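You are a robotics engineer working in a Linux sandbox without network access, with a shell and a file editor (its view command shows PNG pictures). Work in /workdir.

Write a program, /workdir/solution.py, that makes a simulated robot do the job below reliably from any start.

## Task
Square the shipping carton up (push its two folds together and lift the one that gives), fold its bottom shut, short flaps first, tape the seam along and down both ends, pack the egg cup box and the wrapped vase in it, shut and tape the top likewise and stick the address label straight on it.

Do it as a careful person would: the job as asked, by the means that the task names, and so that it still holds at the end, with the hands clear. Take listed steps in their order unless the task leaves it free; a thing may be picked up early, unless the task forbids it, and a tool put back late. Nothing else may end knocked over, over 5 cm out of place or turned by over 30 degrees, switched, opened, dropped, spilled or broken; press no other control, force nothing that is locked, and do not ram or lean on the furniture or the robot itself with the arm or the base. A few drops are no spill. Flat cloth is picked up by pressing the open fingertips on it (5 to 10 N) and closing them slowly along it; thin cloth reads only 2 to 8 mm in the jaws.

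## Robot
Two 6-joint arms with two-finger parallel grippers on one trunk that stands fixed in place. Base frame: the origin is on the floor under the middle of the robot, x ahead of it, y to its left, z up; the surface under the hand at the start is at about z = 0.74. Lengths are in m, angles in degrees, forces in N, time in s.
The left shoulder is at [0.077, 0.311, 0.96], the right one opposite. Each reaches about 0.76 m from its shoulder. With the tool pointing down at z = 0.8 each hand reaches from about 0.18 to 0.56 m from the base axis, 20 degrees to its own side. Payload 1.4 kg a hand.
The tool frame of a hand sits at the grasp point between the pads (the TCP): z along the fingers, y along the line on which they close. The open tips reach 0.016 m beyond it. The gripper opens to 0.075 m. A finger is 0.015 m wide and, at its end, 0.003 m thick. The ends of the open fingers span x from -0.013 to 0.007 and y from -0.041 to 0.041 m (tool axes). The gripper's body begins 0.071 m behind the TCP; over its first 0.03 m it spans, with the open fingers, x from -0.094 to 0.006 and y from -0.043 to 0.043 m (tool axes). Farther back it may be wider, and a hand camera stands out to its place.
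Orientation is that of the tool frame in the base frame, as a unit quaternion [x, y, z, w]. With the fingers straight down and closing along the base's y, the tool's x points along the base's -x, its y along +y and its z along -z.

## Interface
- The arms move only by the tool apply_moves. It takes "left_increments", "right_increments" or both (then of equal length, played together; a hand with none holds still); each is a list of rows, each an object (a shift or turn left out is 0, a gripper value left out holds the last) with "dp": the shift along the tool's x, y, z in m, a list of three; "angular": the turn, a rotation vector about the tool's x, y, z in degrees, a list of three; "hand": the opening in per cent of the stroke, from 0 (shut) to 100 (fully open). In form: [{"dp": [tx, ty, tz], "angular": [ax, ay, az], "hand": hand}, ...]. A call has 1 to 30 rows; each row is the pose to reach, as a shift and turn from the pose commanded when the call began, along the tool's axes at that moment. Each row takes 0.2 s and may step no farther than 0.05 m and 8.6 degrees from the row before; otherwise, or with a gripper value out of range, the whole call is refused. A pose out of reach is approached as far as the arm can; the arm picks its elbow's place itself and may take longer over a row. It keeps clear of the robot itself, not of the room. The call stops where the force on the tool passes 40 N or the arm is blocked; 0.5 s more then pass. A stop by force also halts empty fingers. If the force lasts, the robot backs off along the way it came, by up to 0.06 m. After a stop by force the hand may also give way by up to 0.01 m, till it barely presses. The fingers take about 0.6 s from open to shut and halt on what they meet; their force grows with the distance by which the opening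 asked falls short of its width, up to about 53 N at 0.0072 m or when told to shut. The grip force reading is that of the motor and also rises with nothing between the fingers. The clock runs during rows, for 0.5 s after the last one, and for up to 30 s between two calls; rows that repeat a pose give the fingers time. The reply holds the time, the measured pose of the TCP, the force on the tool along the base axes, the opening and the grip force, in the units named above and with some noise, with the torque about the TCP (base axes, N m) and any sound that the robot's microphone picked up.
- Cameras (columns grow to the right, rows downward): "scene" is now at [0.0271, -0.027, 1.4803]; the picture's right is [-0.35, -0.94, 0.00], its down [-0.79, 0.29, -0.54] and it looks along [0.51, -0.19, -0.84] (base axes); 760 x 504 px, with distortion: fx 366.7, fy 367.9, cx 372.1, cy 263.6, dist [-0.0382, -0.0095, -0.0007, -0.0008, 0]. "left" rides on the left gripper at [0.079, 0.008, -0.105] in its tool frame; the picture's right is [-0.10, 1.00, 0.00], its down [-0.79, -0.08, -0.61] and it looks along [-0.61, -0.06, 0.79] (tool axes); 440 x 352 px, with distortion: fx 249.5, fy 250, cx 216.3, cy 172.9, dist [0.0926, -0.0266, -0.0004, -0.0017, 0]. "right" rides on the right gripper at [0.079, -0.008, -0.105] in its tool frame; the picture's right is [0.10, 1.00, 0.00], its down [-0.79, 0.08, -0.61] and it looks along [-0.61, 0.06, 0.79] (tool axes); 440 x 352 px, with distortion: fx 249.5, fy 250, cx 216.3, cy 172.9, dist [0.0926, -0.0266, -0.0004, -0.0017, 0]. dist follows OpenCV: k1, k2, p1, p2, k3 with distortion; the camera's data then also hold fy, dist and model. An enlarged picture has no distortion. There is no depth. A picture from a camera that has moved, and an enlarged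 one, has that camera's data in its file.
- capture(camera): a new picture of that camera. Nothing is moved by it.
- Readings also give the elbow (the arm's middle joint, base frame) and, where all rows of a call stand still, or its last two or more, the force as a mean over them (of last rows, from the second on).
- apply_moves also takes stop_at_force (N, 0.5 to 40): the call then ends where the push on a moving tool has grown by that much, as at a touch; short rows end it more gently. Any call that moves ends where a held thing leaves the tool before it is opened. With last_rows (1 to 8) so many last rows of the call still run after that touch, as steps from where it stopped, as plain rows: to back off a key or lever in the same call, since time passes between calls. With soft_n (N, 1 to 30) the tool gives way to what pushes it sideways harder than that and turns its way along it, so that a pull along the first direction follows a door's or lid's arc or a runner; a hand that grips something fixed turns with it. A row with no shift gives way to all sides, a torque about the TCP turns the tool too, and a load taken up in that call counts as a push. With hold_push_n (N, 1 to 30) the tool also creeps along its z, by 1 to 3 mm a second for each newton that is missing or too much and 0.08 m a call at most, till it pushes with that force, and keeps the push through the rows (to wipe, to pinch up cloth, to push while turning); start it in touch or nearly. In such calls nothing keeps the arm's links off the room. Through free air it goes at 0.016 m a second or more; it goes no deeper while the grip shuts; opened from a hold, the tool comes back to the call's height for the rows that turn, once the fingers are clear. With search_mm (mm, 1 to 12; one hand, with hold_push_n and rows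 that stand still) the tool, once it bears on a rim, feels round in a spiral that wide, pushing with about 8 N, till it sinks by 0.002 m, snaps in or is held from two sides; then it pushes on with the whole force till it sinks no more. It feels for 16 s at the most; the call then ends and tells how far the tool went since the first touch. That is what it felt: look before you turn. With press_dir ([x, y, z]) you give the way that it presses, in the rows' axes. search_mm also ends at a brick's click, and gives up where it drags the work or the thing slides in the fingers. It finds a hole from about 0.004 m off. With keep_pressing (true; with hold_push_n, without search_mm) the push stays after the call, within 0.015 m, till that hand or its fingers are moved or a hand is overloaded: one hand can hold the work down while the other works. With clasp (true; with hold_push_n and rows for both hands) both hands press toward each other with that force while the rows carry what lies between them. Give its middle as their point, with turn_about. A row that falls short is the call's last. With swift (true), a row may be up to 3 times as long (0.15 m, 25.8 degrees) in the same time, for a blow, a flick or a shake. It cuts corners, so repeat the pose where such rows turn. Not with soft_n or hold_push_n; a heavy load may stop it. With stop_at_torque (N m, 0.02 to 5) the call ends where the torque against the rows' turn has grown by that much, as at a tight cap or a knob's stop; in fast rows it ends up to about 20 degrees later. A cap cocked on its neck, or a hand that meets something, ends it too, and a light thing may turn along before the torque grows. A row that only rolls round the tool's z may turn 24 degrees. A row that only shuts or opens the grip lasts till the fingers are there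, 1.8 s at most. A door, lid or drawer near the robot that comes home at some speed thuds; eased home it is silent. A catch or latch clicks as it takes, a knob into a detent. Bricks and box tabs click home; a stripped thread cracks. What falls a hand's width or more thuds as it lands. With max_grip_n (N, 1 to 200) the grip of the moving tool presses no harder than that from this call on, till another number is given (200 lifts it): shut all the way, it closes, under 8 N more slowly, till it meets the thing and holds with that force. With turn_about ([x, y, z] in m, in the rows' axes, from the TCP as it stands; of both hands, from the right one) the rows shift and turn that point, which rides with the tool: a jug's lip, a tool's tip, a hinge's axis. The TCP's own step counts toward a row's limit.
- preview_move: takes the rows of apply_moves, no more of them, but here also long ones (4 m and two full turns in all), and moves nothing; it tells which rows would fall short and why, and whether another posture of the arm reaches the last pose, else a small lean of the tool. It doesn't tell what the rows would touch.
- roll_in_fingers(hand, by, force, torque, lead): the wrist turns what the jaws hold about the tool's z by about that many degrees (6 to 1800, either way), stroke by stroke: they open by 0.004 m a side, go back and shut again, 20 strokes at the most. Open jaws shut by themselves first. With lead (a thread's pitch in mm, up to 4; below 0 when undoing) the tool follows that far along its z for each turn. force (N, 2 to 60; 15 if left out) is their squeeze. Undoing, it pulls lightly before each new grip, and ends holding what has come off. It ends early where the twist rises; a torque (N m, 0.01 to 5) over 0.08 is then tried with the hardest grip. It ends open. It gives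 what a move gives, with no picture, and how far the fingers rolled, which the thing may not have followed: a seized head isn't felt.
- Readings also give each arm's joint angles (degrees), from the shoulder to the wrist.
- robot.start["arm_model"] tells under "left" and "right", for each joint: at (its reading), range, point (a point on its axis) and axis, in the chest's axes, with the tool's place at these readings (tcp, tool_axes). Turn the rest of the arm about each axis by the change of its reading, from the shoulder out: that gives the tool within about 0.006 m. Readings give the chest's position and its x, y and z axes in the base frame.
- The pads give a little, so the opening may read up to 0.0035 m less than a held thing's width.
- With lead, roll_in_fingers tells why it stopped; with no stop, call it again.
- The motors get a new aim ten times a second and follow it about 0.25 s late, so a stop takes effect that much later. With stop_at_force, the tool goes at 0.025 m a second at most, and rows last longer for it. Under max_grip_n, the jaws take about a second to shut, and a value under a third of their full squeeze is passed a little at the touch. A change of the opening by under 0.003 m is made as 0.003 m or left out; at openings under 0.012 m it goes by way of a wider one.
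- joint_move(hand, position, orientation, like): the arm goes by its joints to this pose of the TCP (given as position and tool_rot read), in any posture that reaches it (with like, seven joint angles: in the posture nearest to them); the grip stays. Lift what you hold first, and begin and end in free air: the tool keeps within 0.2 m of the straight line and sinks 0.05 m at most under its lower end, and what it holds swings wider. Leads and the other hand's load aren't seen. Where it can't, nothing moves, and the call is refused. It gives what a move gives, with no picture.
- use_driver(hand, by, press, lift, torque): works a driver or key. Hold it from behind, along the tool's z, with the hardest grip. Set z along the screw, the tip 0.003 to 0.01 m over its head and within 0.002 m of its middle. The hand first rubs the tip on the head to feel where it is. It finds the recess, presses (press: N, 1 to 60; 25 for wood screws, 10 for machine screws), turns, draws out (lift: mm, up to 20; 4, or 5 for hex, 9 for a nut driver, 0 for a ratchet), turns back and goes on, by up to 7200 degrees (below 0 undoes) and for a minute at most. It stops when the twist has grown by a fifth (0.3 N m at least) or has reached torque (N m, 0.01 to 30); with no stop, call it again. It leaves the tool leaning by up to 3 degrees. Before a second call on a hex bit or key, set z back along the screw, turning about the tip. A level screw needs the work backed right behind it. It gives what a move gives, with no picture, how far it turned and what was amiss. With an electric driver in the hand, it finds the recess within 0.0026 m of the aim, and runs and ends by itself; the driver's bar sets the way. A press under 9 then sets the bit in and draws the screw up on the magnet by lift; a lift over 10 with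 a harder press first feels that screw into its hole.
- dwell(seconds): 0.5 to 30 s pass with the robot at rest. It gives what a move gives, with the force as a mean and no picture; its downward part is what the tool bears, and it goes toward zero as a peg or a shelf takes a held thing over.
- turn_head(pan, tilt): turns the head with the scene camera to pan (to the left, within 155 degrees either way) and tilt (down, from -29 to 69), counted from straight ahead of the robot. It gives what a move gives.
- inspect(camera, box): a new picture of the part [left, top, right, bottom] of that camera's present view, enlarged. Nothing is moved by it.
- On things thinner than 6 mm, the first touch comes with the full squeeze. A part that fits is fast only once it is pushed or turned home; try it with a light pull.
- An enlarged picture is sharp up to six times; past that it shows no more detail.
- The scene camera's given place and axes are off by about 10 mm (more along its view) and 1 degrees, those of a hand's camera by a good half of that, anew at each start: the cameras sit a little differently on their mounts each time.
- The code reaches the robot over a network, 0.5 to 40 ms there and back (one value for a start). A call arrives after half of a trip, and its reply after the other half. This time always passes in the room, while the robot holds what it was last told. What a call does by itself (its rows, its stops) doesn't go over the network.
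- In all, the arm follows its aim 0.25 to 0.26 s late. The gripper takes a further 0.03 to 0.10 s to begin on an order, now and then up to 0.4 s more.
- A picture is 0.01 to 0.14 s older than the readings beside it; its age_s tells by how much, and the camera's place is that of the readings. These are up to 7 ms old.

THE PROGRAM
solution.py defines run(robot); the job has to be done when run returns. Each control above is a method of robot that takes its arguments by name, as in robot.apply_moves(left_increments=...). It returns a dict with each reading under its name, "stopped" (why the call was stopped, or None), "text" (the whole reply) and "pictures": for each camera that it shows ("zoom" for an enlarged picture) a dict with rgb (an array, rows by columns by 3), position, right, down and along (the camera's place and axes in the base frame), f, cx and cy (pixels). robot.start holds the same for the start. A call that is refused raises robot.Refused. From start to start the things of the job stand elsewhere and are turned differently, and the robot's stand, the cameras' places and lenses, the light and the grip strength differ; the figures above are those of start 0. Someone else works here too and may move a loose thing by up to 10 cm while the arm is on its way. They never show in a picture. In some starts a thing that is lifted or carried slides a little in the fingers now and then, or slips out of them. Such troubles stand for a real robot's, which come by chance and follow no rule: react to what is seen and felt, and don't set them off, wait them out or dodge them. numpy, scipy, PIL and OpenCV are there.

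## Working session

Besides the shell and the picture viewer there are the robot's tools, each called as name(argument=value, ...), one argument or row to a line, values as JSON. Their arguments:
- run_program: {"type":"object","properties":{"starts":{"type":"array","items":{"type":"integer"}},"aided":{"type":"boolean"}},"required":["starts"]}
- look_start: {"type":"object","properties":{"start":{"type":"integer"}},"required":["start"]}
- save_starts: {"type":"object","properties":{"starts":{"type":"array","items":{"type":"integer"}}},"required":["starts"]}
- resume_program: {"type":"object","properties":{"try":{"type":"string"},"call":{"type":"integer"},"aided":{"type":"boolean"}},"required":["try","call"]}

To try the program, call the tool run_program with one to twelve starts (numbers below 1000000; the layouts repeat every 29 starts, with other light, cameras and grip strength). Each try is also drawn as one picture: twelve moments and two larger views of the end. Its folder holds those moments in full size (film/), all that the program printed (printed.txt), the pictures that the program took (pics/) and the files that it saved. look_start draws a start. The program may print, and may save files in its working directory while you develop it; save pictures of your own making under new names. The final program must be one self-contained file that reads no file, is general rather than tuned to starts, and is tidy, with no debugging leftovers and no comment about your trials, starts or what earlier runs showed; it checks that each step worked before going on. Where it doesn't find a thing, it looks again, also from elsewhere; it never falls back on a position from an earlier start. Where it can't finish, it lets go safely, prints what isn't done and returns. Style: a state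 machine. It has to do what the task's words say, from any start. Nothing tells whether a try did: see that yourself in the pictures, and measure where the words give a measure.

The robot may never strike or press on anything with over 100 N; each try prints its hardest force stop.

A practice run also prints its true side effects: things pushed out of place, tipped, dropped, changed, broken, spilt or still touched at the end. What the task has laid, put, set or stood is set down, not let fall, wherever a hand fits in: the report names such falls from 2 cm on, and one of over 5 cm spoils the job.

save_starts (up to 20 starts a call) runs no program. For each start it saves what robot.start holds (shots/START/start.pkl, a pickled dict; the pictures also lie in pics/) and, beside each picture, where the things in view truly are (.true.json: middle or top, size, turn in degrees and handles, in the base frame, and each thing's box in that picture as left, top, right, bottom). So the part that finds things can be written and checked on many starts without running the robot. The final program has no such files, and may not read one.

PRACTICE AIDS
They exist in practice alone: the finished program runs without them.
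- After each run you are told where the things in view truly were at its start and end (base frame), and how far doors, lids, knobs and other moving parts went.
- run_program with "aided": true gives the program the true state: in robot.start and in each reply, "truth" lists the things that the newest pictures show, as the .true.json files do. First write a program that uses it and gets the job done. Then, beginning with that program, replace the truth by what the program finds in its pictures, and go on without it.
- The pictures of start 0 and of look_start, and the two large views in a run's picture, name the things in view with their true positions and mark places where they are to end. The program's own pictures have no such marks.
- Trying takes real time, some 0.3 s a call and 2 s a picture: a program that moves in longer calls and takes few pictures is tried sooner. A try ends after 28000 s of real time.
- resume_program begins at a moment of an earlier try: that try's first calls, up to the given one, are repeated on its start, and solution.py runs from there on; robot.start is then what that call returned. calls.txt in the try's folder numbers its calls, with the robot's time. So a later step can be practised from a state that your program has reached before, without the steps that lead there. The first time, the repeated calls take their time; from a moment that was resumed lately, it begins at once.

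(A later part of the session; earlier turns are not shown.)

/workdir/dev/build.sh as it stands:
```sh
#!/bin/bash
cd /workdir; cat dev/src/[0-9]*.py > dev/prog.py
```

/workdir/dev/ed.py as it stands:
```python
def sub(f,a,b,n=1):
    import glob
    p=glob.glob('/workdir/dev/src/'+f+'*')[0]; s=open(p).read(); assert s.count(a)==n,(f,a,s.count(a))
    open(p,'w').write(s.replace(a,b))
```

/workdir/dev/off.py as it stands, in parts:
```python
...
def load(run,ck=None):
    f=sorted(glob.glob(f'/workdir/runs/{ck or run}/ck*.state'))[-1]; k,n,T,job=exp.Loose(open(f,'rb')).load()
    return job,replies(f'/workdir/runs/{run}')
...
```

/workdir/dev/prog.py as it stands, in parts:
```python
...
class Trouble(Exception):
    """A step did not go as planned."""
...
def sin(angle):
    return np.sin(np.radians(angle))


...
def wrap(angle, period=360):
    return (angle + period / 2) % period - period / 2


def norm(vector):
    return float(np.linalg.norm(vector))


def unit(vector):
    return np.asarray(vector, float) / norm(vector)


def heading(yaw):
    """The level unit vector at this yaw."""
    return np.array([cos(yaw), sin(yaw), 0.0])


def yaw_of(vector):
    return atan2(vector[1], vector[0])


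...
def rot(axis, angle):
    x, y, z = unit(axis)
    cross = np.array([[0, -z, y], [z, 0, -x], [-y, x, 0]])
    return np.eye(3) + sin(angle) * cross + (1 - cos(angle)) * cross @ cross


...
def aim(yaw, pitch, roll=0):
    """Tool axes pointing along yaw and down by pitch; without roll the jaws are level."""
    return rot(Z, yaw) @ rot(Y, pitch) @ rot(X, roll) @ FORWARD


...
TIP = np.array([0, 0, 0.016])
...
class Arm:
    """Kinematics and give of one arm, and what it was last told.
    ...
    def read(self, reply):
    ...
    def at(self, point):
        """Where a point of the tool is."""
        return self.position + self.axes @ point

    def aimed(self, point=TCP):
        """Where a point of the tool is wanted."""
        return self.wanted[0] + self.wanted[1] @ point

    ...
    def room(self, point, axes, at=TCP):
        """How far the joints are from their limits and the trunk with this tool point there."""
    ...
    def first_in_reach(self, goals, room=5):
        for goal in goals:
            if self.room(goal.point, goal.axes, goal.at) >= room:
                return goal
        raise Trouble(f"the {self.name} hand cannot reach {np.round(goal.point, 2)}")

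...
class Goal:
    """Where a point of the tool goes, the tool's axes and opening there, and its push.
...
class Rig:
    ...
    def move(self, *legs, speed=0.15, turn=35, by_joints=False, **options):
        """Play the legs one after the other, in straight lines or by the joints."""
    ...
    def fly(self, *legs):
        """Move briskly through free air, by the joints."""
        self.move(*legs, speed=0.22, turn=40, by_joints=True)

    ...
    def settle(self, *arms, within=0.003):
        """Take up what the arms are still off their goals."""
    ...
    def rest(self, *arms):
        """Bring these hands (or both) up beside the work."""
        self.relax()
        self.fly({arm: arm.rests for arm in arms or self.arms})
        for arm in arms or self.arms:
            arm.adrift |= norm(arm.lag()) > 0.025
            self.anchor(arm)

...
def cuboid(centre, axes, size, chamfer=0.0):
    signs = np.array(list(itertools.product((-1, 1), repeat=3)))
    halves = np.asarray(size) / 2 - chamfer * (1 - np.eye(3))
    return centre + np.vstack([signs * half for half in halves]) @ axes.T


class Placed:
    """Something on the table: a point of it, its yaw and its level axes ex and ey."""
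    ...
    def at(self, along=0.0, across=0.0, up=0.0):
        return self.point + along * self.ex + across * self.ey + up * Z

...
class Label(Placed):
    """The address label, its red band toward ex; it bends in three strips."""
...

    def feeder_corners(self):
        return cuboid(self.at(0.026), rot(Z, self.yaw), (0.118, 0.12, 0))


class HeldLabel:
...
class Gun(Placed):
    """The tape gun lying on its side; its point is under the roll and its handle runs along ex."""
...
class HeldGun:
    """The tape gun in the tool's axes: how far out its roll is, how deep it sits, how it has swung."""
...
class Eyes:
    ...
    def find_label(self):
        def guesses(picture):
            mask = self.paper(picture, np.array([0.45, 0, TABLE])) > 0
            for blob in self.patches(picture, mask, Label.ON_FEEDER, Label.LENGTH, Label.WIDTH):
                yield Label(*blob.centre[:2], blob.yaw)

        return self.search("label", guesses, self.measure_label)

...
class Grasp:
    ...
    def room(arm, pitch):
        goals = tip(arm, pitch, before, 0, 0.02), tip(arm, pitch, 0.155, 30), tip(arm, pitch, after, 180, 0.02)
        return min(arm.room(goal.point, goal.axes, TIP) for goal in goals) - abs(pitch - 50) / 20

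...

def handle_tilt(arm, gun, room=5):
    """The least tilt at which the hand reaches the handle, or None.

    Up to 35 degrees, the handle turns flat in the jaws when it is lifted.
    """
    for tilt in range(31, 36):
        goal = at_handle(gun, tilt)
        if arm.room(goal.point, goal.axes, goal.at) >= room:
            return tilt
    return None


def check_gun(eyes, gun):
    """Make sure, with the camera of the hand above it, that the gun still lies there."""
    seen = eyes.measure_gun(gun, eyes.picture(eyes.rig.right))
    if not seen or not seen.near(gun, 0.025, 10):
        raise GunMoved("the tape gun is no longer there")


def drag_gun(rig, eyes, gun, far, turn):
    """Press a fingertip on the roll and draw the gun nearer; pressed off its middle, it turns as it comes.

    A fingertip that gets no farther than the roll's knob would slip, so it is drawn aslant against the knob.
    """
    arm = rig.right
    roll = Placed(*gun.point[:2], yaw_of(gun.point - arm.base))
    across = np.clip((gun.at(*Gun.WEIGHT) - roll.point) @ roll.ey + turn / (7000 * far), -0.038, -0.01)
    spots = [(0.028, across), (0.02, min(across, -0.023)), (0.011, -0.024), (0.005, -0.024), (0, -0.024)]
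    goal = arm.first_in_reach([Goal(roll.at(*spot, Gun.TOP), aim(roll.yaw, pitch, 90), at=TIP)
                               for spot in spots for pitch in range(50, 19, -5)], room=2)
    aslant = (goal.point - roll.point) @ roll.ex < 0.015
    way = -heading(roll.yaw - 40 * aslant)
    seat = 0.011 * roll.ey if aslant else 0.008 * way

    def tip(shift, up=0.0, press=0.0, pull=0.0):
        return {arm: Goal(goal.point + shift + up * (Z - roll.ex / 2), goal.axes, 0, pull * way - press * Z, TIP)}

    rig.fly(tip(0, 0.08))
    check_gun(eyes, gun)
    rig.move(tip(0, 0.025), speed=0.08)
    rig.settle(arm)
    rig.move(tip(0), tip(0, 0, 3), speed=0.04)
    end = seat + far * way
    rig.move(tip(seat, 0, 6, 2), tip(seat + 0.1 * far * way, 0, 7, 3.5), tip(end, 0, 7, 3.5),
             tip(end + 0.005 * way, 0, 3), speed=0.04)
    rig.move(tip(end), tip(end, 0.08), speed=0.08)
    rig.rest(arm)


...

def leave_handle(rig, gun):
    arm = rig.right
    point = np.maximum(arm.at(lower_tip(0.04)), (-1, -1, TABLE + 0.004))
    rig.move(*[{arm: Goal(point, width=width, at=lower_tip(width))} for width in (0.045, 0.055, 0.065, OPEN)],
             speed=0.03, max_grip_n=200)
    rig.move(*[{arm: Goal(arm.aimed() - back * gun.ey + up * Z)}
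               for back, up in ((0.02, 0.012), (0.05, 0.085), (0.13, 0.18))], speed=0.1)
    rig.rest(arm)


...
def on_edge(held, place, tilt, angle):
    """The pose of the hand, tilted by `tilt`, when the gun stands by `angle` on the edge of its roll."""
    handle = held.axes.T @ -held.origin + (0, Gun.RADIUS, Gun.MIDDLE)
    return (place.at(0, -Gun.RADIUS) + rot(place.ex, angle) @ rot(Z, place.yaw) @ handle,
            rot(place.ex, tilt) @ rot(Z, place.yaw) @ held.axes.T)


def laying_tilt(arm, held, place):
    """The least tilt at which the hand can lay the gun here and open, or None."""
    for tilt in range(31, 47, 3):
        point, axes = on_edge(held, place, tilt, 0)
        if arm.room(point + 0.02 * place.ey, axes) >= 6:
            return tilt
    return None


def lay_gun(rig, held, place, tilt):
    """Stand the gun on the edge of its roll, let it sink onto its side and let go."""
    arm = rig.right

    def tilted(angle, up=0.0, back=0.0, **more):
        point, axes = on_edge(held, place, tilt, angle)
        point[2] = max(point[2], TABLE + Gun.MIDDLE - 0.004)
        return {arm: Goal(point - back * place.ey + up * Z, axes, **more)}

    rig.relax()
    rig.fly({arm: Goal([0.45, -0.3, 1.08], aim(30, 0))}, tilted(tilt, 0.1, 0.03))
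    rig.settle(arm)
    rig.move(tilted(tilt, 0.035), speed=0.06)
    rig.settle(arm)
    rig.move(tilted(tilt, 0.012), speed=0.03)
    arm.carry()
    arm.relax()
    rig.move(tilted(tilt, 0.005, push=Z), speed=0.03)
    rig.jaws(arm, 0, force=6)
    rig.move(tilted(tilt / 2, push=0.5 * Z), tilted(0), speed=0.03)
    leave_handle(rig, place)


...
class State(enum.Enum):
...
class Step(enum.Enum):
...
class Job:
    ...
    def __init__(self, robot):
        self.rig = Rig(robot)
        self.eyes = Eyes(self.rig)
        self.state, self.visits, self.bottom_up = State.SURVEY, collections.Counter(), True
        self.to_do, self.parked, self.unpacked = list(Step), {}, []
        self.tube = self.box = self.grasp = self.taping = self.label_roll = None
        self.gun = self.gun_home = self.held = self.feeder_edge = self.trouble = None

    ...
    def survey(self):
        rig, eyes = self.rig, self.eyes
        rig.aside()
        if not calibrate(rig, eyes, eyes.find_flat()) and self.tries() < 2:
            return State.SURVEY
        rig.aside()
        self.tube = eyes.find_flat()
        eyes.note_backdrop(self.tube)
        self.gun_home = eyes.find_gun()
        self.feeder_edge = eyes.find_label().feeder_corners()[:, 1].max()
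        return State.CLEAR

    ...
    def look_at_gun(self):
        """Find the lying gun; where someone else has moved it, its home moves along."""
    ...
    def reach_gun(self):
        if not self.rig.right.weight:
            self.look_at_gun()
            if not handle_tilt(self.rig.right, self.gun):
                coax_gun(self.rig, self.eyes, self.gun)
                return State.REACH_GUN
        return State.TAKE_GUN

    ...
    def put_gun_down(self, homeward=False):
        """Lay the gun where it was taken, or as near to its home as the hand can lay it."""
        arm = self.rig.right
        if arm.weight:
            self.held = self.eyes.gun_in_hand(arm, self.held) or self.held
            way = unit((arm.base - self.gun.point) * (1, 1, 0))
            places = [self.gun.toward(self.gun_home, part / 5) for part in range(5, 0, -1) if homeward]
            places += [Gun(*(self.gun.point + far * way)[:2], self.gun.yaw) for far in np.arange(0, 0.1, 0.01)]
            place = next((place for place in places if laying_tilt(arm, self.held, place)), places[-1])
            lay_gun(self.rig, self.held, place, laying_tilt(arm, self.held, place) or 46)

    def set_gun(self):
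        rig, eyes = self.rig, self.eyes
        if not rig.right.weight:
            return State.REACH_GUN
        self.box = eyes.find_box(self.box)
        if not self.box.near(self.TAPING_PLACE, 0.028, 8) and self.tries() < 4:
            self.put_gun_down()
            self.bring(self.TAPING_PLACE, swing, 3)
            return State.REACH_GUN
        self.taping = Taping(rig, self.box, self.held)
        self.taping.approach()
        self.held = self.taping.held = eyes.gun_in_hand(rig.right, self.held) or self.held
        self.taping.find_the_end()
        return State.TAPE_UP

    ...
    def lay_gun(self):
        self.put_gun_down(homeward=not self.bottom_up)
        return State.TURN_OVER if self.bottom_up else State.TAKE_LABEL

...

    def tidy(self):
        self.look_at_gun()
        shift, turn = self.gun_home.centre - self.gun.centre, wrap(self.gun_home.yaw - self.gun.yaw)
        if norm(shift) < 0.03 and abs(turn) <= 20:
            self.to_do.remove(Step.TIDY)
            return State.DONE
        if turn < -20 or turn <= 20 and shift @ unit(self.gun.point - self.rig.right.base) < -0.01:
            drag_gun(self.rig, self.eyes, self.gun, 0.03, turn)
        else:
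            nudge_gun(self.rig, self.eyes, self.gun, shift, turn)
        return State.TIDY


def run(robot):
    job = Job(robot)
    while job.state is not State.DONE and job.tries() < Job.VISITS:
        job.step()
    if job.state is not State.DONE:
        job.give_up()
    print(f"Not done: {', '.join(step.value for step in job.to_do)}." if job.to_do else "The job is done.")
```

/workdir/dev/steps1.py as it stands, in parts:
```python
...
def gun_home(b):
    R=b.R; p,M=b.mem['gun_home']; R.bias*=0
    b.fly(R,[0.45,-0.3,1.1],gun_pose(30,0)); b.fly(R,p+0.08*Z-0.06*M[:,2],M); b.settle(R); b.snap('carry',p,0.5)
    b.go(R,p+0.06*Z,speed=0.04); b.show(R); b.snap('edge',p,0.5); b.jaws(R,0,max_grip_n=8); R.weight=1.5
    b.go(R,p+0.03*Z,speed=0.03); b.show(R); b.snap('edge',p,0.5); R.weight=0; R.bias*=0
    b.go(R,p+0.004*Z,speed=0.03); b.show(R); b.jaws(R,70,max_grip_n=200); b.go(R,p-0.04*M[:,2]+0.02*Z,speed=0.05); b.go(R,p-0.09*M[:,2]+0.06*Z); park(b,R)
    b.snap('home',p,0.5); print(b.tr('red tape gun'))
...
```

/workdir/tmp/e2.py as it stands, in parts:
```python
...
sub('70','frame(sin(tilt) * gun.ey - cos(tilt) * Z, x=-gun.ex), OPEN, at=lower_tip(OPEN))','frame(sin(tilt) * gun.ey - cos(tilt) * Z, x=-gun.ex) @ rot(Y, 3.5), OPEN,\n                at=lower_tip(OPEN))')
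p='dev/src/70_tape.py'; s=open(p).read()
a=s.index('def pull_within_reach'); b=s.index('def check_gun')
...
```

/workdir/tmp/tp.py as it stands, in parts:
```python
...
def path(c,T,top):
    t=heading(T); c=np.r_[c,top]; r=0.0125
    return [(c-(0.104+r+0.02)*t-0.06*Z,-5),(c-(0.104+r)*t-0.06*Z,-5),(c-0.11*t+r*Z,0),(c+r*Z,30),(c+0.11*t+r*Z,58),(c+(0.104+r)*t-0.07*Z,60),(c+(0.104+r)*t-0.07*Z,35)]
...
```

```bash
cd /workdir; python3 - <<'E'
import sys; sys.path.insert(0,'dev')
from ed import sub
s=open('dev/src/70_tape.py').read()
a=s.index('def drag_gun'); b=s.index('def leave_handle')
s=s[:a]+'''def draw_gun(rig, eyes, gun, goal, seat, shift, press, pull):
    """Press a fingertip on the gun and draw it along; the gun follows once the tip has gone by `seat`."""
    arm, way = rig.right, unit(shift)
    slant = Z - heading(yaw_of(goal.point - arm.base)) / 2

    def tip(offset, up=0.0, pressing=0.0, pulling=0.0):
        push = pulling * pull * way - pressing * press * Z
        return {arm: Goal(goal.point + offset + up * slant, goal.axes, 0, push, TIP)}

    rig.fly(tip(0, 0.08))
    check_gun(eyes, gun)
    rig.move(tip(0, 0.025), speed=0.08)
    rig.settle(arm)
    rig.move(tip(0), tip(0, 0, 0.45), speed=0.04)
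    end = seat + shift
    rig.move(tip(seat, 0, 0.85, 0.6), tip(seat + 0.1 * shift, 0, 1, 1), tip(end, 0, 1, 1),
             tip(end + 0.005 * way, 0, 0.45), speed=0.04)
    rig.move(tip(end), tip(end, 0.08), speed=0.08)
    rig.rest(arm)


def shove_gun(rig, eyes, gun, spot, shift):
    """Push on a spot on the gun's side with a fingertip."""
    arm, way = rig.right, unit(shift)

    def tip(*alongs, up=0.0, push=0.0):
        return {arm: arm.first_in_reach([Goal(spot + along * way + up * Z, aim(yaw_of(spot - arm.base), pitch, 90),
                                              0, push * way, TIP)
                                         for along in alongs for pitch in range(60, 24, -5)], room=8)}

    rig.fly(tip(-0.04, up=0.09))
    check_gun(eyes, gun)
    rig.move(tip(-0.022), speed=0.08)
    rig.settle(arm)
    rig.move(tip(0), tip(0.005, push=1.5), tip(*np.linspace(norm(shift), 0, 6), push=1.5), speed=0.04)
    rig.move({arm: Goal(arm.aimed() - 0.02 * way)}, {arm: Goal(arm.aimed() - 0.05 * way + 0.09 * Z)}, speed=0.08)
    rig.rest(arm)


def gun_nearer(rig, eyes, gun, far):
    """Draw the gun nearer by its roll.

    A fingertip that gets no farther than the roll's knob would slip, so it is drawn aslant against the knob.
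    """
    roll = Placed(*gun.point[:2], yaw_of(gun.point - rig.right.base))
    spots = (0.028, -0.03), (0.02, -0.03), (0.011, -0.024), (0.005, -0.024), (0, -0.024)
    goal = rig.right.first_in_reach([Goal(roll.at(*spot, Gun.TOP), aim(roll.yaw, pitch, 90), at=TIP)
                                     for spot in spots for pitch in range(50, 19, -5)], room=2)
    aslant = (goal.point - roll.point) @ roll.ex < 0.015
    way = -heading(roll.yaw - 40 * aslant)
    draw_gun(rig, eyes, gun, goal, 0.011 * roll.ey if aslant else 0.008 * way, far * way, 7, 3.5)


def gun_farther(rig, eyes, gun, shift, turn):
    """Push the gun away by its roll; pushed off its middle, it turns a little as it goes."""
    roll = Placed(*gun.point[:2], yaw_of(shift))
    across = (gun.at(*Gun.WEIGHT) - roll.point) @ roll.ey + np.clip(0.006 - turn / 1500, -0.005, 0.025)
    spot = roll.at(-np.sqrt(Gun.RADIUS ** 2 - across ** 2), across, 0.04)
    shove_gun(rig, eyes, gun, spot, min(norm(shift), 0.07) * roll.ex)


def turn_gun(rig, eyes, gun, turn):
    """Turn the gun about its roll, pushing or drawing its handle; False if that is out of reach."""
    arm, turn = rig.right, np.clip(turn, -35, 35)
    if turn > 0:
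        shove_gun(rig, eyes, gun, gun.at(0.13, 0.016, 0.032), np.radians(turn) * 0.11 * gun.ey)
        return True
    spot, way = gun.at(0.105, 0.035, 0.045), -heading(gun.yaw + 90 + turn / 2)
    for pitch in range(50, 29, -5):
        goal = Goal(spot, aim(yaw_of(spot - arm.base), pitch, 90), at=TIP)
        if arm.room(goal.point, goal.axes, TIP) >= 4:
            draw_gun(rig, eyes, gun, goal, 0.003 * way, np.radians(-turn) * 0.085 * way, 3.5, 1.2)
            return True
    return False


def coax_gun(rig, eyes, gun, feeder):
    """Make one stroke that brings the gun's handle nearer to being within reach."""
    outward = heading(yaw_of(gun.point - rig.right.base))
    askew = wrap(yaw_of(outward) - 105 - gun.yaw)
    if abs(askew) > 9 and turn_gun(rig, eyes, gun, askew):
        return
    for far in np.arange(0.02, 0.065, 0.01):
        short, beyond = (Gun(*(gun.point - (far + more) * outward)[:2], gun.yaw) for more in (-0.012, 0.01))
        if handle_tilt(rig.right, short) or feeder.gap(beyond) < 0.04:
            break
    gun_nearer(rig, eyes, gun, far)


'''+s[b:]
a=s.index('def laying_tilt'); b=s.index('def lay_gun')
s=s[:a]+'''def laying_place(arm, held, wanted, feeder):
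    """The place nearest to the wanted one where the gun can be laid clear of the feeder, and the tilt for it."""
    inward, options = -heading(yaw_of(wanted.point - arm.base)), []
    for far, turn in itertools.product(np.arange(-0.03, 0.2, 0.01), range(-45, 46, 5)):
        place = Gun(*(wanted.point + far * inward)[:2], wanted.yaw + turn)
        for tilt in range(31, 47, 3):
            point, axes = on_edge(held, place, tilt, 0)
            if arm.room(point + 0.02 * place.ey, axes) >= 6:
                cramped = max(Gun.TOP * sin(tilt) + 0.015 - feeder.gap(place), 0)
                cost = abs(far) + abs(turn) / 800 + max(abs(turn) - 10, 0) / 150 + tilt / 2000 + 10 * cramped
                options.append((cost, place, tilt))
                break
    if not options:
        raise Trouble("there is no place to lay the tape gun")
    return min(options, key=lambda option: option[0])[1:]


'''+s[b:]
s=s.replace("def handle_tilt(arm, gun, room=5):","def handle_tilt(arm, gun):").replace("goal.at) >= room:\n            return tilt","goal.at) >= 5:\n            return tilt")
open('dev/src/70_tape.py','w').write(s)
sub('45','''
    def feeder_corners(self):
        return cuboid(self.at(0.026), rot(Z, self.yaw), (0.118, 0.12, 0))
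''','''

class Feeder(Placed):
    """The block that holds out the label."""

    HALF = 0.06

    def __init__(self, label):
        super().__init__(*label.at(0.026)[:2], label.yaw)
        self.left_edge = self.point[1] + self.HALF * np.abs(self.ex).sum()

    def gap(self, gun):
        """How far the gun's roll is from it."""
        offset = np.abs((gun.point - self.point) @ rot(Z, self.yaw))
        return norm(np.maximum(offset - self.HALF, 0)) - Gun.RADIUS
''')
sub('90','self.held = self.feeder_edge =','self.held = self.feeder =')
sub('90','self.feeder_edge = eyes.find_label().feeder_corners()[:, 1].max()','self.feeder = Feeder(eyes.find_label())')
sub('90','self.feeder_edge','self.feeder.left_edge',3)
sub('90','coax_gun(self.rig, self.eyes, self.gun)','coax_gun(self.rig, self.eyes, self.gun, self.feeder)')
s=open('dev/src/90_job.py').read()
a=s.index('            way = unit((arm.base - self.gun.point)'); b=s.index('    def set_gun')
s=s[:a]+'''            wanted = self.gun_home if homeward else self.gun
            lay_gun(self.rig, self.held, *laying_place(arm, self.held, wanted, self.feeder))

'''+s[b:]
a=s.index('    def tidy'); b=s.index('def run(')
s=s[:a]+'''    def tidy(self):
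        self.look_at_gun()
        rig, eyes, gun = self.rig, self.eyes, self.gun
        shift, turn = self.gun_home.centre - gun.centre, wrap(self.gun_home.yaw - gun.yaw)
        if norm(shift) < 0.03 and abs(turn) <= 20:
            self.to_do.remove(Step.TIDY)
            return State.DONE
        if abs(turn) > 20 and turn_gun(rig, eyes, gun, turn):
            return State.TIDY
        if turn < -20 or shift @ unit(gun.point - rig.right.base) < -0.01:
            gun_nearer(rig, eyes, gun, 0.03)
        else:
            gun_farther(rig, eyes, gun, shift, turn)
        return State.TIDY


'''+s[b:]
open('dev/src/90_job.py','w').write(s)
E
sh dev/build.sh; grep -n "toward(" dev/src/*.py
cat > tmp/map2.py <<'E'
import sys,re,pickle,time; sys.path.insert(0,'/workdir/dev')
from layouts import *
import prog
R=Arm('right'); held=HeldGun()
class Rg: right=R
D=pickle.load(open('/workdir/tmp/gunlayouts.pkl','rb'))
for k,(a,b) in sorted(D.items()):
    home=g=Gun(*a); F=Feeder(Label(*b)); log=[]
    def draw(rig,eyes,gun,goal,seat,shift,press,pull):
        global g
        if press>5: g=Gun(*(gun.point+shift)[:2],gun.yaw); log.append('drag %.2f'%norm(shift))
        else: t=-np.degrees(norm(shift)/0.085); g=Gun(*(gun.at(0.025)-0.025*heading(gun.yaw+t))[:2],gun.yaw+t); log.append('turn %d'%t)
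    def shove(rig,eyes,gun,spot,shift):
        global g
        t=np.degrees(norm(shift)/0.11); g=Gun(*gun.point[:2],gun.yaw+t); log.append('turn %d'%t)
    prog.draw_gun=draw; prog.shove_gun=shove
    while not handle_tilt(R,g) and len(log)<8: coax_gun(Rg,None,g,F)
    t0=time.time(); p,t=laying_place(R,held,g,F); q,u=laying_place(R,held,home,F)
    print(k,log,'gap %.3f'%F.gap(g),'| mid',np.round((p.point-g.point)[:2],2),round(p.yaw-g.yaw),t,handle_tilt(R,p),'| home %.3f'%norm(q.centre-home.centre),round(q.yaw-home.yaw),u,'gap %.3f'%F.gap(q),'%.1fs'%(time.time()-t0))
E
python3 tmp/map2.py
```

```text
dev/src/45_things.py:22:    def toward(self, other, part):
dev/src/55_square.py:105:    rig.track(*[fingers(tube.toward(to, part), 0.003) for part in (0, 0.15, 0.4, 0.7, 1)], speed=0.07)
dev/src/60_flaps.py:41:        place = box.toward(to, part)
dev/src/60_flaps.py:86:        place = box.toward(to, part)
0 ['turn -35'] gap 0.114 | mid [0. 0.] 0 31 31 | home 0.000 0 37 gap 0.099 0.2s
3 ['turn -35'] gap 0.077 | mid [0. 0.] 0 31 31 | home 0.006 -10 43 gap 0.063 0.3s
4 ['turn -16'] gap 0.176 | mid [0. 0.] 0 31 31 | home 0.000 0 40 gap 0.169 0.3s
8 ['turn 9', 'drag 0.04'] gap 0.042 | mid [0.01 0.  ] 0 37 None | home 0.000 0 40 gap 0.081 0.4s
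9 ['turn -15', 'drag 0.03'] gap 0.080 | mid [0. 0.] 0 31 31 | home 0.003 -5 46 gap 0.102 0.3s
11 [] gap 0.121 | mid [0. 0.] 0 31 31 | home 0.000 0 31 gap 0.121 0.3s
14 ['drag 0.06', 'turn -35', 'drag 0.06'] gap 0.086 | mid [0. 0.] 0 31 31 | home 0.135 -10 43 gap 0.061 0.4s
15 [] gap 0.046 | mid [0. 0.] 0 31 31 | home 0.000 0 31 gap 0.046 0.2s
18 [] gap 0.125 | mid [0. 0.] 0 31 31 | home 0.000 0 31 gap 0.125 0.3s
19 [] gap 0.142 | mid [0. 0.] 0 31 32 | home 0.000 0 31 gap 0.142 0.3s
20 ['drag 0.06', 'drag 0.06', 'turn -20', 'drag 0.03'] gap 0.173 | mid [0. 0.] 0 31 31 | home 0.116 -10 46 gap 0.193 0.4s
22 ['drag 0.06', 'turn -21', 'drag 0.03'] gap 0.073 | mid [0. 0.] 0 34 32 | home 0.076 -10 43 gap 0.084 0.4s
23 ['turn -19'] gap 0.056 | mid [0. 0.] 0 34 35 | home 0.007 -5 46 gap 0.057 0.3s
26 ['drag 0.06', 'drag 0.02'] gap 0.074 | mid [0. 0.] 0 34 32 | home 0.026 -10 46 gap 0.134 0.4s
```

```bash
cd /workdir; python3 - <<'E'
import sys; sys.path.insert(0,'dev')
from ed import sub
sub('70','if abs(askew) > 9 and turn_gun','if not -9 < askew < 15 and turn_gun')
E
sh dev/build.sh; python3 tmp/map2.py | grep '^8'; echo '{"snap":{},"visits":5,"film":1,"away":1}' > dev/cfg.json; cat solution.py
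```

```text
8 ['drag 0.03'] gap 0.051 | mid [0. 0.] 0 31 31 | home 0.000 0 40 gap 0.081 0.4s
import sys
sys.path.insert(0,'/workdir/dev')
def run(robot):
    import exp
    exp.run(robot)
```

run_program(
  starts=[23,3,14,22],
  aided=true,
)

```text
start 23: the program ran to its end; ended at 1089 s after 806 calls; force stops 0; side effects: none; picture: runs/130_start23/film.png
truly, at the start (base frame, m): egg cup box middle [0.703, 0.181, 0.763], turned -89.0 degrees; shipping carton inside top [0.401, 0.167, 0.813], turned -94.0 degrees; wrapped vase middle [0.356, 0.326, 0.762], turned 170.0 degrees; address label middle [0.498, -0.212, 0.815], turned -84.0 degrees; shipping carton back bottom flap middle [0.35, 0.03, 0.751], turned to 0.0 degrees (shut 90.0, open 0.0); shipping carton back wall middle [0.439, 0.024, 0.751], turned to 178.0 degrees (shut 90.0, open 0.0); shipping carton left bottom flap middle [0.365, 0.199, 0.748], turned to 0.0 degrees (shut 90.0, open 0.0); shipping carton front bottom flap middle [0.359, 0.17, 0.742], turned to 0.0 degrees (shut 90.0, open 0.0); shipping carton left wall middle [0.45, 0.194, 0.748], turned to 2.0 degrees (shut 90.0, open 0.0); shipping carton back top flap middle [0.527, 0.018, 0.751], turned to 0.0 degrees (shut 90.0, open 0.0); shipping carton left top flap middle [0.534, 0.188, 0.748], turned to 0.0 degrees (shut 90.0, open 0.0); shipping carton front top flap middle [0.536, 0.158, 0.742], turned to 0.0 degrees (shut 90.0, open 0.0); label feeder middle [0.523, -0.209, 0.777], turned -84.0 degrees
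truly, at the end (base frame, m): shipping carton middle [0.482, -0.048, 0.795], turned -161.0 degrees; egg cup box middle [0.472, -0.016, 0.77], turned -163.0 degrees; shipping carton inside top [0.458, 0.02, 0.748], turned -161.0 degrees; wrapped vase middle [0.451, 0.051, 0.769], turned -161.0 degrees; address label middle [0.462, 0.007, 0.85], turned -71.0 degrees; label feeder middle [0.523, -0.209, 0.777], turned -84.0 degrees; shipping carton back wall middle [0.434, 0.088, 0.795], turned to 90.3 degrees (shut 90.0, open 0.0); shipping carton back top flap middle [0.446, 0.054, 0.848], turned to 90.2 degrees (shut 90.0, open 0.0); shipping carton right top flap middle [0.395, -0.002, 0.844], turned to 89.9 degrees (shut 90.0, open 0.0); shipping carton left top flap middle [0.52, 0.041, 0.844], turned to 89.9 degrees (shut 90.0, open 0.0); shipping carton front top flap middle [0.47, -0.014, 0.848], turned to 90.2 degrees (shut 90.0, open 0.0); shipping carton right wall middle [0.361, -0.013, 0.795], turned to 89.7 degrees (shut 90.0, open 0.0); shipping carton back bottom flap middle [0.446, 0.054, 0.742], turned to 90.0 degrees (shut 90.0, open 0.0); shipping carton left wall middle [0.554, 0.053, 0.795], turned to 89.7 degrees (shut 90.0, open 0.0); shipping carton right bottom flap middle [0.395, -0.002, 0.745], turned to 89.7 degrees (shut 90.0, open 0.0); red tape gun middle [0.701, -0.297, 0.769], turned 94.0 degrees
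truly, parts that move: shipping carton back bottom flap turns from 90 (shut) to 0 (open) degrees: 0 at the start, -17 to 90.4 on the way, 90 at the end; shipping carton back wall turns from 90 (shut) to 0 (open) degrees: 178 at the start, 45 to 178 on the way, 90.3 at the end; shipping carton left bottom flap turns from 90 (shut) to 0 (open) degrees: 0 at the start, 0 to 150.8 on the way, 89.7 at the end; shipping carton front bottom flap turns from 90 (shut) to 0 (open) degrees: 0 at the start, -2.4 to 90.4 on the way, 90 at the end; shipping carton left wall turns from 90 (shut) to 0 (open) degrees: 2 at the start, 2 to 135.1 on the way, 89.7 at the end; shipping carton back top flap turns from 90 (shut) to 0 (open) degrees: 0 at the start, -1.2 to 90.4 on the way, 90.2 at the end; shipping carton left top flap turns from 90 (shut) to 0 (open) degrees: 0 at the start, -2.5 to 134.9 on the way, 89.9 at the end; shipping carton front top flap turns from 90 (shut) to 0 (open) degrees: 0 at the start, -1.7 to 90.3 on the way, 90.2 at the end
  ~ 373 heard: snap
  ~ 692 heard: snap, rip
  ~ 698 heard: snap
 SURVEY@0 CLEAR@39 CLEAR@64 CLEAR@85 DRAW_IN@110 OPEN_UP@125 SQUARE@147 SQUARE@175 STAND_UP@178 FOLD_SHORT@194 FOLD_LONG@229 REACH_GUN@262 REACH_GUN@275 REACH_GUN@288 TAKE_GUN@294 SET_GUN@312 TAPE_UP@327 TAPE_ALONG@337 TAPE_OVER@352 TAPE_DOWN@360 CUT_TAPE@369 CHECK_TAPE@375 LAY_GUN@385 TURN_OVER@400 TURN_OVER@429 FETCH2@433 PACK2@448 FETCH2@461 PACK2@477 FETCH2@490 FOLD_SHORT2@510 FOLD_LONG2@561 REACH_GUN2@601 REACH_GUN2@614 TAKE_GUN2@620 SET_GUN2@639 TAPE_UP2@653 TAPE_ALONG2@663 TAPE_OVER2@680 TAPE_DOWN2@687 CUT_TAPE2@694 CHECK_TAPE2@700 LAY_GUN2@710 TAKE_LABEL2@725 STICK_LABEL2@763 RUB_LABEL2@783 TIDY2@798 -> DONE 803 1849s bb=90 bt=90 fb=90 ft=90 lb=89 lt=89 lw=89 rb=89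 rt=89 front [0.482, -0.048, 0.795] -161/90
label [-0. 14. 55.] 0 []

start 3: the program ran to its end; ended at 1036 s after 756 calls; force stops 0; side effects: none; picture: runs/130_start3/film.png
truly, at the start (base frame, m): shipping carton middle [0.376, 0.11, 0.742], turned -62.0 degrees; egg cup box middle [0.61, 0.068, 0.763], turned -48.0 degrees; shipping carton inside top [0.334, 0.088, 0.813], turned -62.0 degrees; wrapped vase middle [0.526, 0.314, 0.762], turned -8.0 degrees; address label middle [0.452, -0.252, 0.815], turned -94.0 degrees; shipping carton back bottom flap middle [0.363, -0.055, 0.751], turned to 0.0 degrees (shut 90.0, open 0.0); shipping carton left wall middle [0.362, 0.137, 0.748], turned to 2.0 degrees (shut 90.0, open 0.0); shipping carton left top flap middle [0.437, 0.176, 0.748], turned to 0.0 degrees (shut 90.0, open 0.0); shipping carton front bottom flap middle [0.298, 0.069, 0.742], turned to 0.0 degrees (shut 90.0, open 0.0); shipping carton left bottom flap middle [0.287, 0.098, 0.748], turned to 0.0 degrees (shut 90.0, open 0.0); shipping carton front top flap middle [0.455, 0.152, 0.742], turned to 0.0 degrees (shut 90.0, open 0.0); shipping carton back wall middle [0.441, -0.014, 0.751], turned to 178.0 degrees (shut 90.0, open 0.0); label feeder middle [0.478, -0.253, 0.777], turned -94.0 degrees; shipping carton back top flap middle [0.52, 0.028, 0.751], turned to 0.0 degrees (shut 90.0, open 0.0)
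truly, at the end (base frame, m): shipping carton middle [0.476, -0.047, 0.795], turned -162.0 degrees; egg cup box middle [0.464, -0.015, 0.77], turned 18.0 degrees; shipping carton inside top [0.453, 0.021, 0.748], turned -162.0 degrees; wrapped vase middle [0.447, 0.052, 0.769], turned 19.0 degrees; address label middle [0.457, 0.004, 0.85], turned -73.0 degrees; label feeder middle [0.478, -0.253, 0.777], turned -94.0 degrees; shipping carton back wall middle [0.429, 0.089, 0.795], turned to 90.6 degrees (shut 90.0, open 0.0); shipping carton back top flap middle [0.441, 0.055, 0.848], turned to 90.2 degrees (shut 90.0, open 0.0); shipping carton right top flap middle [0.39, 0.001, 0.844], turned to 90.0 degrees (shut 90.0, open 0.0); shipping carton front top flap middle [0.465, -0.013, 0.848], turned to 90.3 degrees (shut 90.0, open 0.0); shipping carton left top flap middle [0.515, 0.041, 0.844], turned to 90.0 degrees (shut 90.0, open 0.0); shipping carton right wall middle [0.356, -0.011, 0.795], turned to 89.4 degrees (shut 90.0, open 0.0); red tape gun middle [0.674, -0.374, 0.769], turned 90.0 degrees; shipping carton back bottom flap middle [0.441, 0.055, 0.742], turned to 90.0 degrees (shut 90.0, open 0.0); shipping carton left wall middle [0.549, 0.053, 0.795], turned to 89.4 degrees (shut 90.0, open 0.0); shipping carton right bottom flap middle [0.39, 0.001, 0.745], turned to 89.7 degrees (shut 90.0, open 0.0)
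truly, parts that move: shipping carton back bottom flap turns from 90 (shut) to 0 (open) degrees: 0 at the start, -15.7 to 90.4 on the way, 90 at the end; shipping carton left wall turns from 90 (shut) to 0 (open) degrees: 2 at the start, 2 to 135.1 on the way, 89.4 at the end; shipping carton left top flap turns from 90 (shut) to 0 (open) degrees: 0 at the start, -0.7 to 137.1 on the way, 90 at the end; shipping carton front bottom flap turns from 90 (shut) to 0 (open) degrees: 0 at the start, -1.3 to 90.4 on the way, 90 at the end; shipping carton left bottom flap turns from 90 (shut) to 0 (open) degrees: 0 at the start, 0 to 149.2 on the way, 89.7 at the end; shipping carton front top flap turns from 90 (shut) to 0 (open) degrees: 0 at the start, -1.2 to 90.3 on the way, 90.3 at the end; shipping carton back wall turns from 90 (shut) to 0 (open) degrees: 178 at the start, 45 to 178 on the way, 90.6 at the end; shipping carton back top flap turns from 90 (shut) to 0 (open) degrees: 0 at the start, -2 to 90.4 on the way, 90.2 at the end
  ~ 333 heard: snap
  ~ 632 heard: snap, rip
  ~ 637 heard: snap, rip
  ~ 644 heard: snap
 SURVEY@0 CLEAR@39 CLEAR@62 DRAW_IN@81 OPEN_UP@96 SQUARE@116 SQUARE@144 STAND_UP@147 FOLD_SHORT@164 FOLD_LONG@201 REACH_GUN@237 REACH_GUN@250 TAKE_GUN@256 SET_GUN@271 TAPE_UP@286 TAPE_ALONG@297 TAPE_OVER@312 TAPE_DOWN@320 CUT_TAPE@329 CHECK_TAPE@335 LAY_GUN@345 TURN_OVER@362 TURN_OVER@390 FETCH2@394 PACK2@409 FETCH2@424 PACK2@442 FETCH2@455 FOLD_SHORT2@475 FOLD_LONG2@521 REACH_GUN2@560 TAKE_GUN2@566 SET_GUN2@581 TAPE_UP2@593 TAPE_ALONG2@602 TAPE_OVER2@619 TAPE_DOWN2@627 CUT_TAPE2@634 CHECK_TAPE2@639 LAY_GUN2@649 TAKE_LABEL2@664 STICK_LABEL2@701 RUB_LABEL2@720 TIDY2@736 TIDY2@748 -> DONE 753 1754s bb=90 bt=90 fb=90 ft=90 lb=89 lt=90 lw=89 rb=89 rt=90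 front [0.476, -0.047, 0.795] -162/90
label [ 1. 18. 55.] -1 []

start 14: the program ran to its end; ended at 1337 s after 974 calls; force stops 0; side effects: none; picture: runs/130_start14/film.png
truly, at the start (base frame, m): egg cup box middle [0.427, 0.344, 0.763], turned -148.0 degrees; shipping carton inside top [0.408, 0.143, 0.813], turned -129.0 degrees; wrapped vase middle [0.58, 0.31, 0.762], turned -15.0 degrees; address label middle [0.432, -0.286, 0.815], turned -58.0 degrees; shipping carton right wall middle [0.337, -0.019, 0.744], turned to 2.0 degrees (shut 90.0, open 0.0); shipping carton back wall middle [0.356, 0.005, 0.751], turned to 178.0 degrees (shut 90.0, open 0.0); shipping carton right bottom flap middle [0.271, 0.035, 0.744], turned to -0.0 degrees (shut 90.0, open 0.0); shipping carton back bottom flap middle [0.287, 0.061, 0.751], turned to 0.0 degrees (shut 90.0, open 0.0); shipping carton left bottom flap middle [0.398, 0.19, 0.748], turned to 0.0 degrees (shut 90.0, open 0.0); shipping carton front bottom flap middle [0.376, 0.169, 0.742], turned to 0.0 degrees (shut 90.0, open 0.0); shipping carton back top flap middle [0.425, -0.052, 0.751], turned to 0.0 degrees (shut 90.0, open 0.0); shipping carton left wall middle [0.464, 0.136, 0.748], turned to 2.0 degrees (shut 90.0, open 0.0); shipping carton front top flap middle [0.513, 0.057, 0.742], turned to 0.0 degrees (shut 90.0, open 0.0); label feeder middle [0.455, -0.273, 0.777], turned -58.0 degrees; shipping carton left top flap middle [0.529, 0.082, 0.748], turned to 0.0 degrees (shut 90.0, open 0.0)
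truly, at the end (base frame, m): shipping carton middle [0.479, -0.048, 0.795], turned -160.0 degrees; egg cup box middle [0.449, 0.046, 0.77], turned -159.0 degrees; shipping carton inside top [0.455, 0.019, 0.748], turned -160.0 degrees; wrapped vase middle [0.468, -0.021, 0.769], turned 17.0 degrees; address label middle [0.461, 0.002, 0.85], turned -69.0 degrees; label feeder middle [0.455, -0.273, 0.777], turned -58.0 degrees; shipping carton back wall middle [0.429, 0.086, 0.795], turned to 90.3 degrees (shut 90.0, open 0.0); shipping carton back top flap middle [0.442, 0.053, 0.848], turned to 90.1 degrees (shut 90.0, open 0.0); shipping carton right top flap middle [0.392, -0.004, 0.844], turned to 89.9 degrees (shut 90.0, open 0.0); shipping carton left top flap middle [0.516, 0.042, 0.844], turned to 89.9 degrees (shut 90.0, open 0.0); shipping carton front top flap middle [0.467, -0.015, 0.848], turned to 90.2 degrees (shut 90.0, open 0.0); shipping carton right wall middle [0.359, -0.016, 0.795], turned to 89.7 degrees (shut 90.0, open 0.0); shipping carton back bottom flap middle [0.442, 0.053, 0.742], turned to 90.0 degrees (shut 90.0, open 0.0); shipping carton left wall middle [0.55, 0.055, 0.795], turned to 89.7 degrees (shut 90.0, open 0.0); shipping carton right bottom flap middle [0.392, -0.004, 0.745], turned to 89.7 degrees (shut 90.0, open 0.0); shipping carton left bottom flap middle [0.516, 0.042, 0.745], turned to 89.7 degrees (shut 90.0, open 0.0)
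truly, parts that move: shipping carton right wall turns from 90 (shut) to 0 (open) degrees: 2 at the start, 2 to 135 on the way, 89.7 at the end; shipping carton back wall turns from 90 (shut) to 0 (open) degrees: 178 at the start, 45 to 178 on the way, 90.3 at the end; shipping carton right bottom flap turns from 90 (shut) to 0 (open) degrees: -0 at the start, -0 to 150.2 on the way, 89.7 at the end; shipping carton back bottom flap turns from 90 (shut) to 0 (open) degrees: 0 at the start, -16.7 to 90.4 on the way, 90 at the end; shipping carton left bottom flap turns from 90 (shut) to 0 (open) degrees: 0 at the start, 0 to 150.2 on the way, 89.7 at the end; shipping carton front bottom flap turns from 90 (shut) to 0 (open) degrees: 0 at the start, -1.2 to 90.4 on the way, 90 at the end; shipping carton back top flap turns from 90 (shut) to 0 (open) degrees: 0 at the start, -0.7 to 90.4 on the way, 90.1 at the end; shipping carton left wall turns from 90 (shut) to 0 (open) degrees: 2 at the start, 2 to 135 on the way, 89.7 at the end
Trouble while trying to move the wares out of the way: the fingers landed on the egg cup box.
  ~ 541 heard: snap
  ~ 793 heard: rip, snap, rip
  ~ 834 heard: snap, rip
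  ~ 840 heard: snap
 SURVEY@0 CLEAR@39 CLEAR@58 CLEAR@79 DRAW_IN@105 OPEN_UP@152 SQUARE@174 SQUARE@201 STAND_UP@204 FOLD_SHORT@223 FOLD_LONG@257 REACH_GUN@294 REACH_GUN@310 REACH_GUN@325 REACH_GUN@341 REACH_GUN@354 REACH_GUN@368 REACH_GUN@383 REACH_GUN@397 REACH_GUN@410 REACH_GUN@423 REACH_GUN@439 REACH_GUN@454 TAKE_GUN@460 SET_GUN@475 TAPE_UP@493 TAPE_ALONG@504 TAPE_OVER@521 TAPE_DOWN@528 CUT_TAPE@537 CHECK_TAPE@543 LAY_GUN@553 TURN_OVER@566 TURN_OVER@594 FETCH2@598 PACK2@617 FETCH2@630 PACK2@645 FETCH2@658 FOLD_SHORT2@673 FOLD_LONG2@719 REACH_GUN2@755 TAKE_GUN2@761 SET_GUN2@779 TAPE_UP2@795 TAPE_ALONG2@804 TAPE_OVER2@821 TAPE_DOWN2@828 CUT_TAPE2@836 CHECK_TAPE2@842 LAY_GUN2@852 TAKE_LABEL2@865 STICK_LABEL2@903 RUB_LABEL2@922 TIDY2@937 TIDY2@951 TIDY2@966 -> DONE 971 2222s bb=90 bt=90 fb=90 ft=90 lb=89 lt=89 lw=89 rb=89 rt=89 front [0.479, -0.048, 0.795] -160/90
label [ 0. 19. 55.] 1 []

start 22: the program ran to its end; ended at 1071 s after 777 calls; force stops 0; side effects: none; picture: runs/130_start22/film.png
truly, at the start (base frame, m): shipping carton middle [0.437, -0.061, 0.742], turned 23.0 degrees; egg cup box middle [0.514, 0.186, 0.763], turned -20.0 degrees; shipping carton inside top [0.456, -0.105, 0.813], turned 23.0 degrees; wrapped vase middle [0.637, 0.316, 0.762], turned -45.0 degrees; address label middle [0.481, -0.292, 0.815], turned -92.0 degrees; shipping carton left wall middle [0.41, -0.073, 0.748], turned to 2.0 degrees (shut 90.0, open 0.0); shipping carton left bottom flap middle [0.443, -0.151, 0.748], turned to 0.0 degrees (shut 90.0, open 0.0); shipping carton left top flap middle [0.377, 0.006, 0.748], turned to 0.0 degrees (shut 90.0, open 0.0); shipping carton front bottom flap middle [0.472, -0.143, 0.742], turned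 to 0.0 degrees (shut 90.0, open 0.0); shipping carton front top flap middle [0.403, 0.021, 0.742], turned to 0.0 degrees (shut 90.0, open 0.0); label feeder middle [0.507, -0.293, 0.777], turned -92.0 degrees; shipping carton back top flap middle [0.532, 0.075, 0.751], turned to 0.0 degrees (shut 90.0, open 0.0); shipping carton back wall middle [0.567, -0.007, 0.751], turned to 178.0 degrees (shut 90.0, open 0.0); shipping carton back bottom flap middle [0.601, -0.089, 0.751], turned to 0.0 degrees (shut 90.0, open 0.0)
truly, at the end (base frame, m): shipping carton middle [0.476, -0.044, 0.795], turned -160.0 degrees; egg cup box middle [0.449, 0.051, 0.77], turned 20.0 degrees; shipping carton inside top [0.451, 0.023, 0.748], turned -160.0 degrees; address label middle [0.458, 0.008, 0.85], turned -69.0 degrees; label feeder middle [0.507, -0.293, 0.777], turned -92.0 degrees; shipping carton back wall middle [0.425, 0.091, 0.795], turned to 90.7 degrees (shut 90.0, open 0.0); shipping carton back top flap middle [0.437, 0.057, 0.848], turned to 90.1 degrees (shut 90.0, open 0.0); shipping carton right top flap middle [0.388, 0.001, 0.844], turned to 89.9 degrees (shut 90.0, open 0.0); shipping carton left top flap middle [0.513, 0.046, 0.844], turned to 89.9 degrees (shut 90.0, open 0.0); shipping carton front top flap middle [0.463, -0.01, 0.848], turned to 90.2 degrees (shut 90.0, open 0.0); shipping carton right wall middle [0.355, -0.011, 0.795], turned to 89.3 degrees (shut 90.0, open 0.0); shipping carton back bottom flap middle [0.437, 0.057, 0.742], turned to 90.0 degrees (shut 90.0, open 0.0); shipping carton left wall middle [0.546, 0.058, 0.795], turned to 89.3 degrees (shut 90.0, open 0.0); shipping carton right bottom flap middle [0.388, 0.001, 0.745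], turned to 89.7 degrees (shut 90.0, open 0.0); shipping carton left bottom flap middle [0.513, 0.046, 0.745], turned to 89.7 degrees (shut 90.0, open 0.0)
truly, parts that move: shipping carton left wall turns from 90 (shut) to 0 (open) degrees: 2 at the start, 2 to 135.1 on the way, 89.3 at the end; shipping carton left bottom flap turns from 90 (shut) to 0 (open) degrees: 0 at the start, 0 to 150.4 on the way, 89.7 at the end; shipping carton left top flap turns from 90 (shut) to 0 (open) degrees: 0 at the start, -1.2 to 134.9 on the way, 89.9 at the end; shipping carton front bottom flap turns from 90 (shut) to 0 (open) degrees: 0 at the start, -2.1 to 90.4 on the way, 90 at the end; shipping carton front top flap turns from 90 (shut) to 0 (open) degrees: 0 at the start, -0.4 to 90.3 on the way, 90.2 at the end; shipping carton back top flap turns from 90 (shut) to 0 (open) degrees: 0 at the start, -0.8 to 90.4 on the way, 90.1 at the end; shipping carton back wall turns from 90 (shut) to 0 (open) degrees: 178 at the start, 45 to 178 on the way, 90.7 at the end; shipping carton back bottom flap turns from 90 (shut) to 0 (open) degrees: 0 at the start, -15.3 to 90.4 on the way, 90 at the end
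  ~ 384 heard: snap
  ~ 651 heard: snap, rip
  ~ 657 heard: snap
 SURVEY@0 CLEAR@39 CLEAR@62 DRAW_IN@84 OPEN_UP@136 SQUARE@156 SQUARE@183 STAND_UP@186 FOLD_SHORT@203 FOLD_LONG@240 REACH_GUN@274 REACH_GUN@287 REACH_GUN@302 TAKE_GUN@308 SET_GUN@325 TAPE_UP@341 TAPE_ALONG@349 TAPE_OVER@364 TAPE_DOWN@371 CUT_TAPE@380 CHECK_TAPE@386 LAY_GUN@396 TURN_OVER@409 TURN_OVER@438 FETCH2@442 PACK2@456 FETCH2@470 PACK2@485 FETCH2@498 FOLD_SHORT2@504 FOLD_LONG2@539 REACH_GUN2@579 TAKE_GUN2@585 SET_GUN2@603 TAPE_UP2@615 TAPE_ALONG2@623 TAPE_OVER2@639 TAPE_DOWN2@646 CUT_TAPE2@653 CHECK_TAPE2@659 LAY_GUN2@669 TAKE_LABEL2@684 STICK_LABEL2@720 RUB_LABEL2@740 TIDY2@755 TIDY2@769 -> DONE 774 1800s bb=90 bt=90 fb=90 ft=90 lb=89 lt=89 lw=89 rb=89 rt=89 front [0.476, -0.044, 0.795] -160/90
label [-2. 17. 55.] 1 []
```

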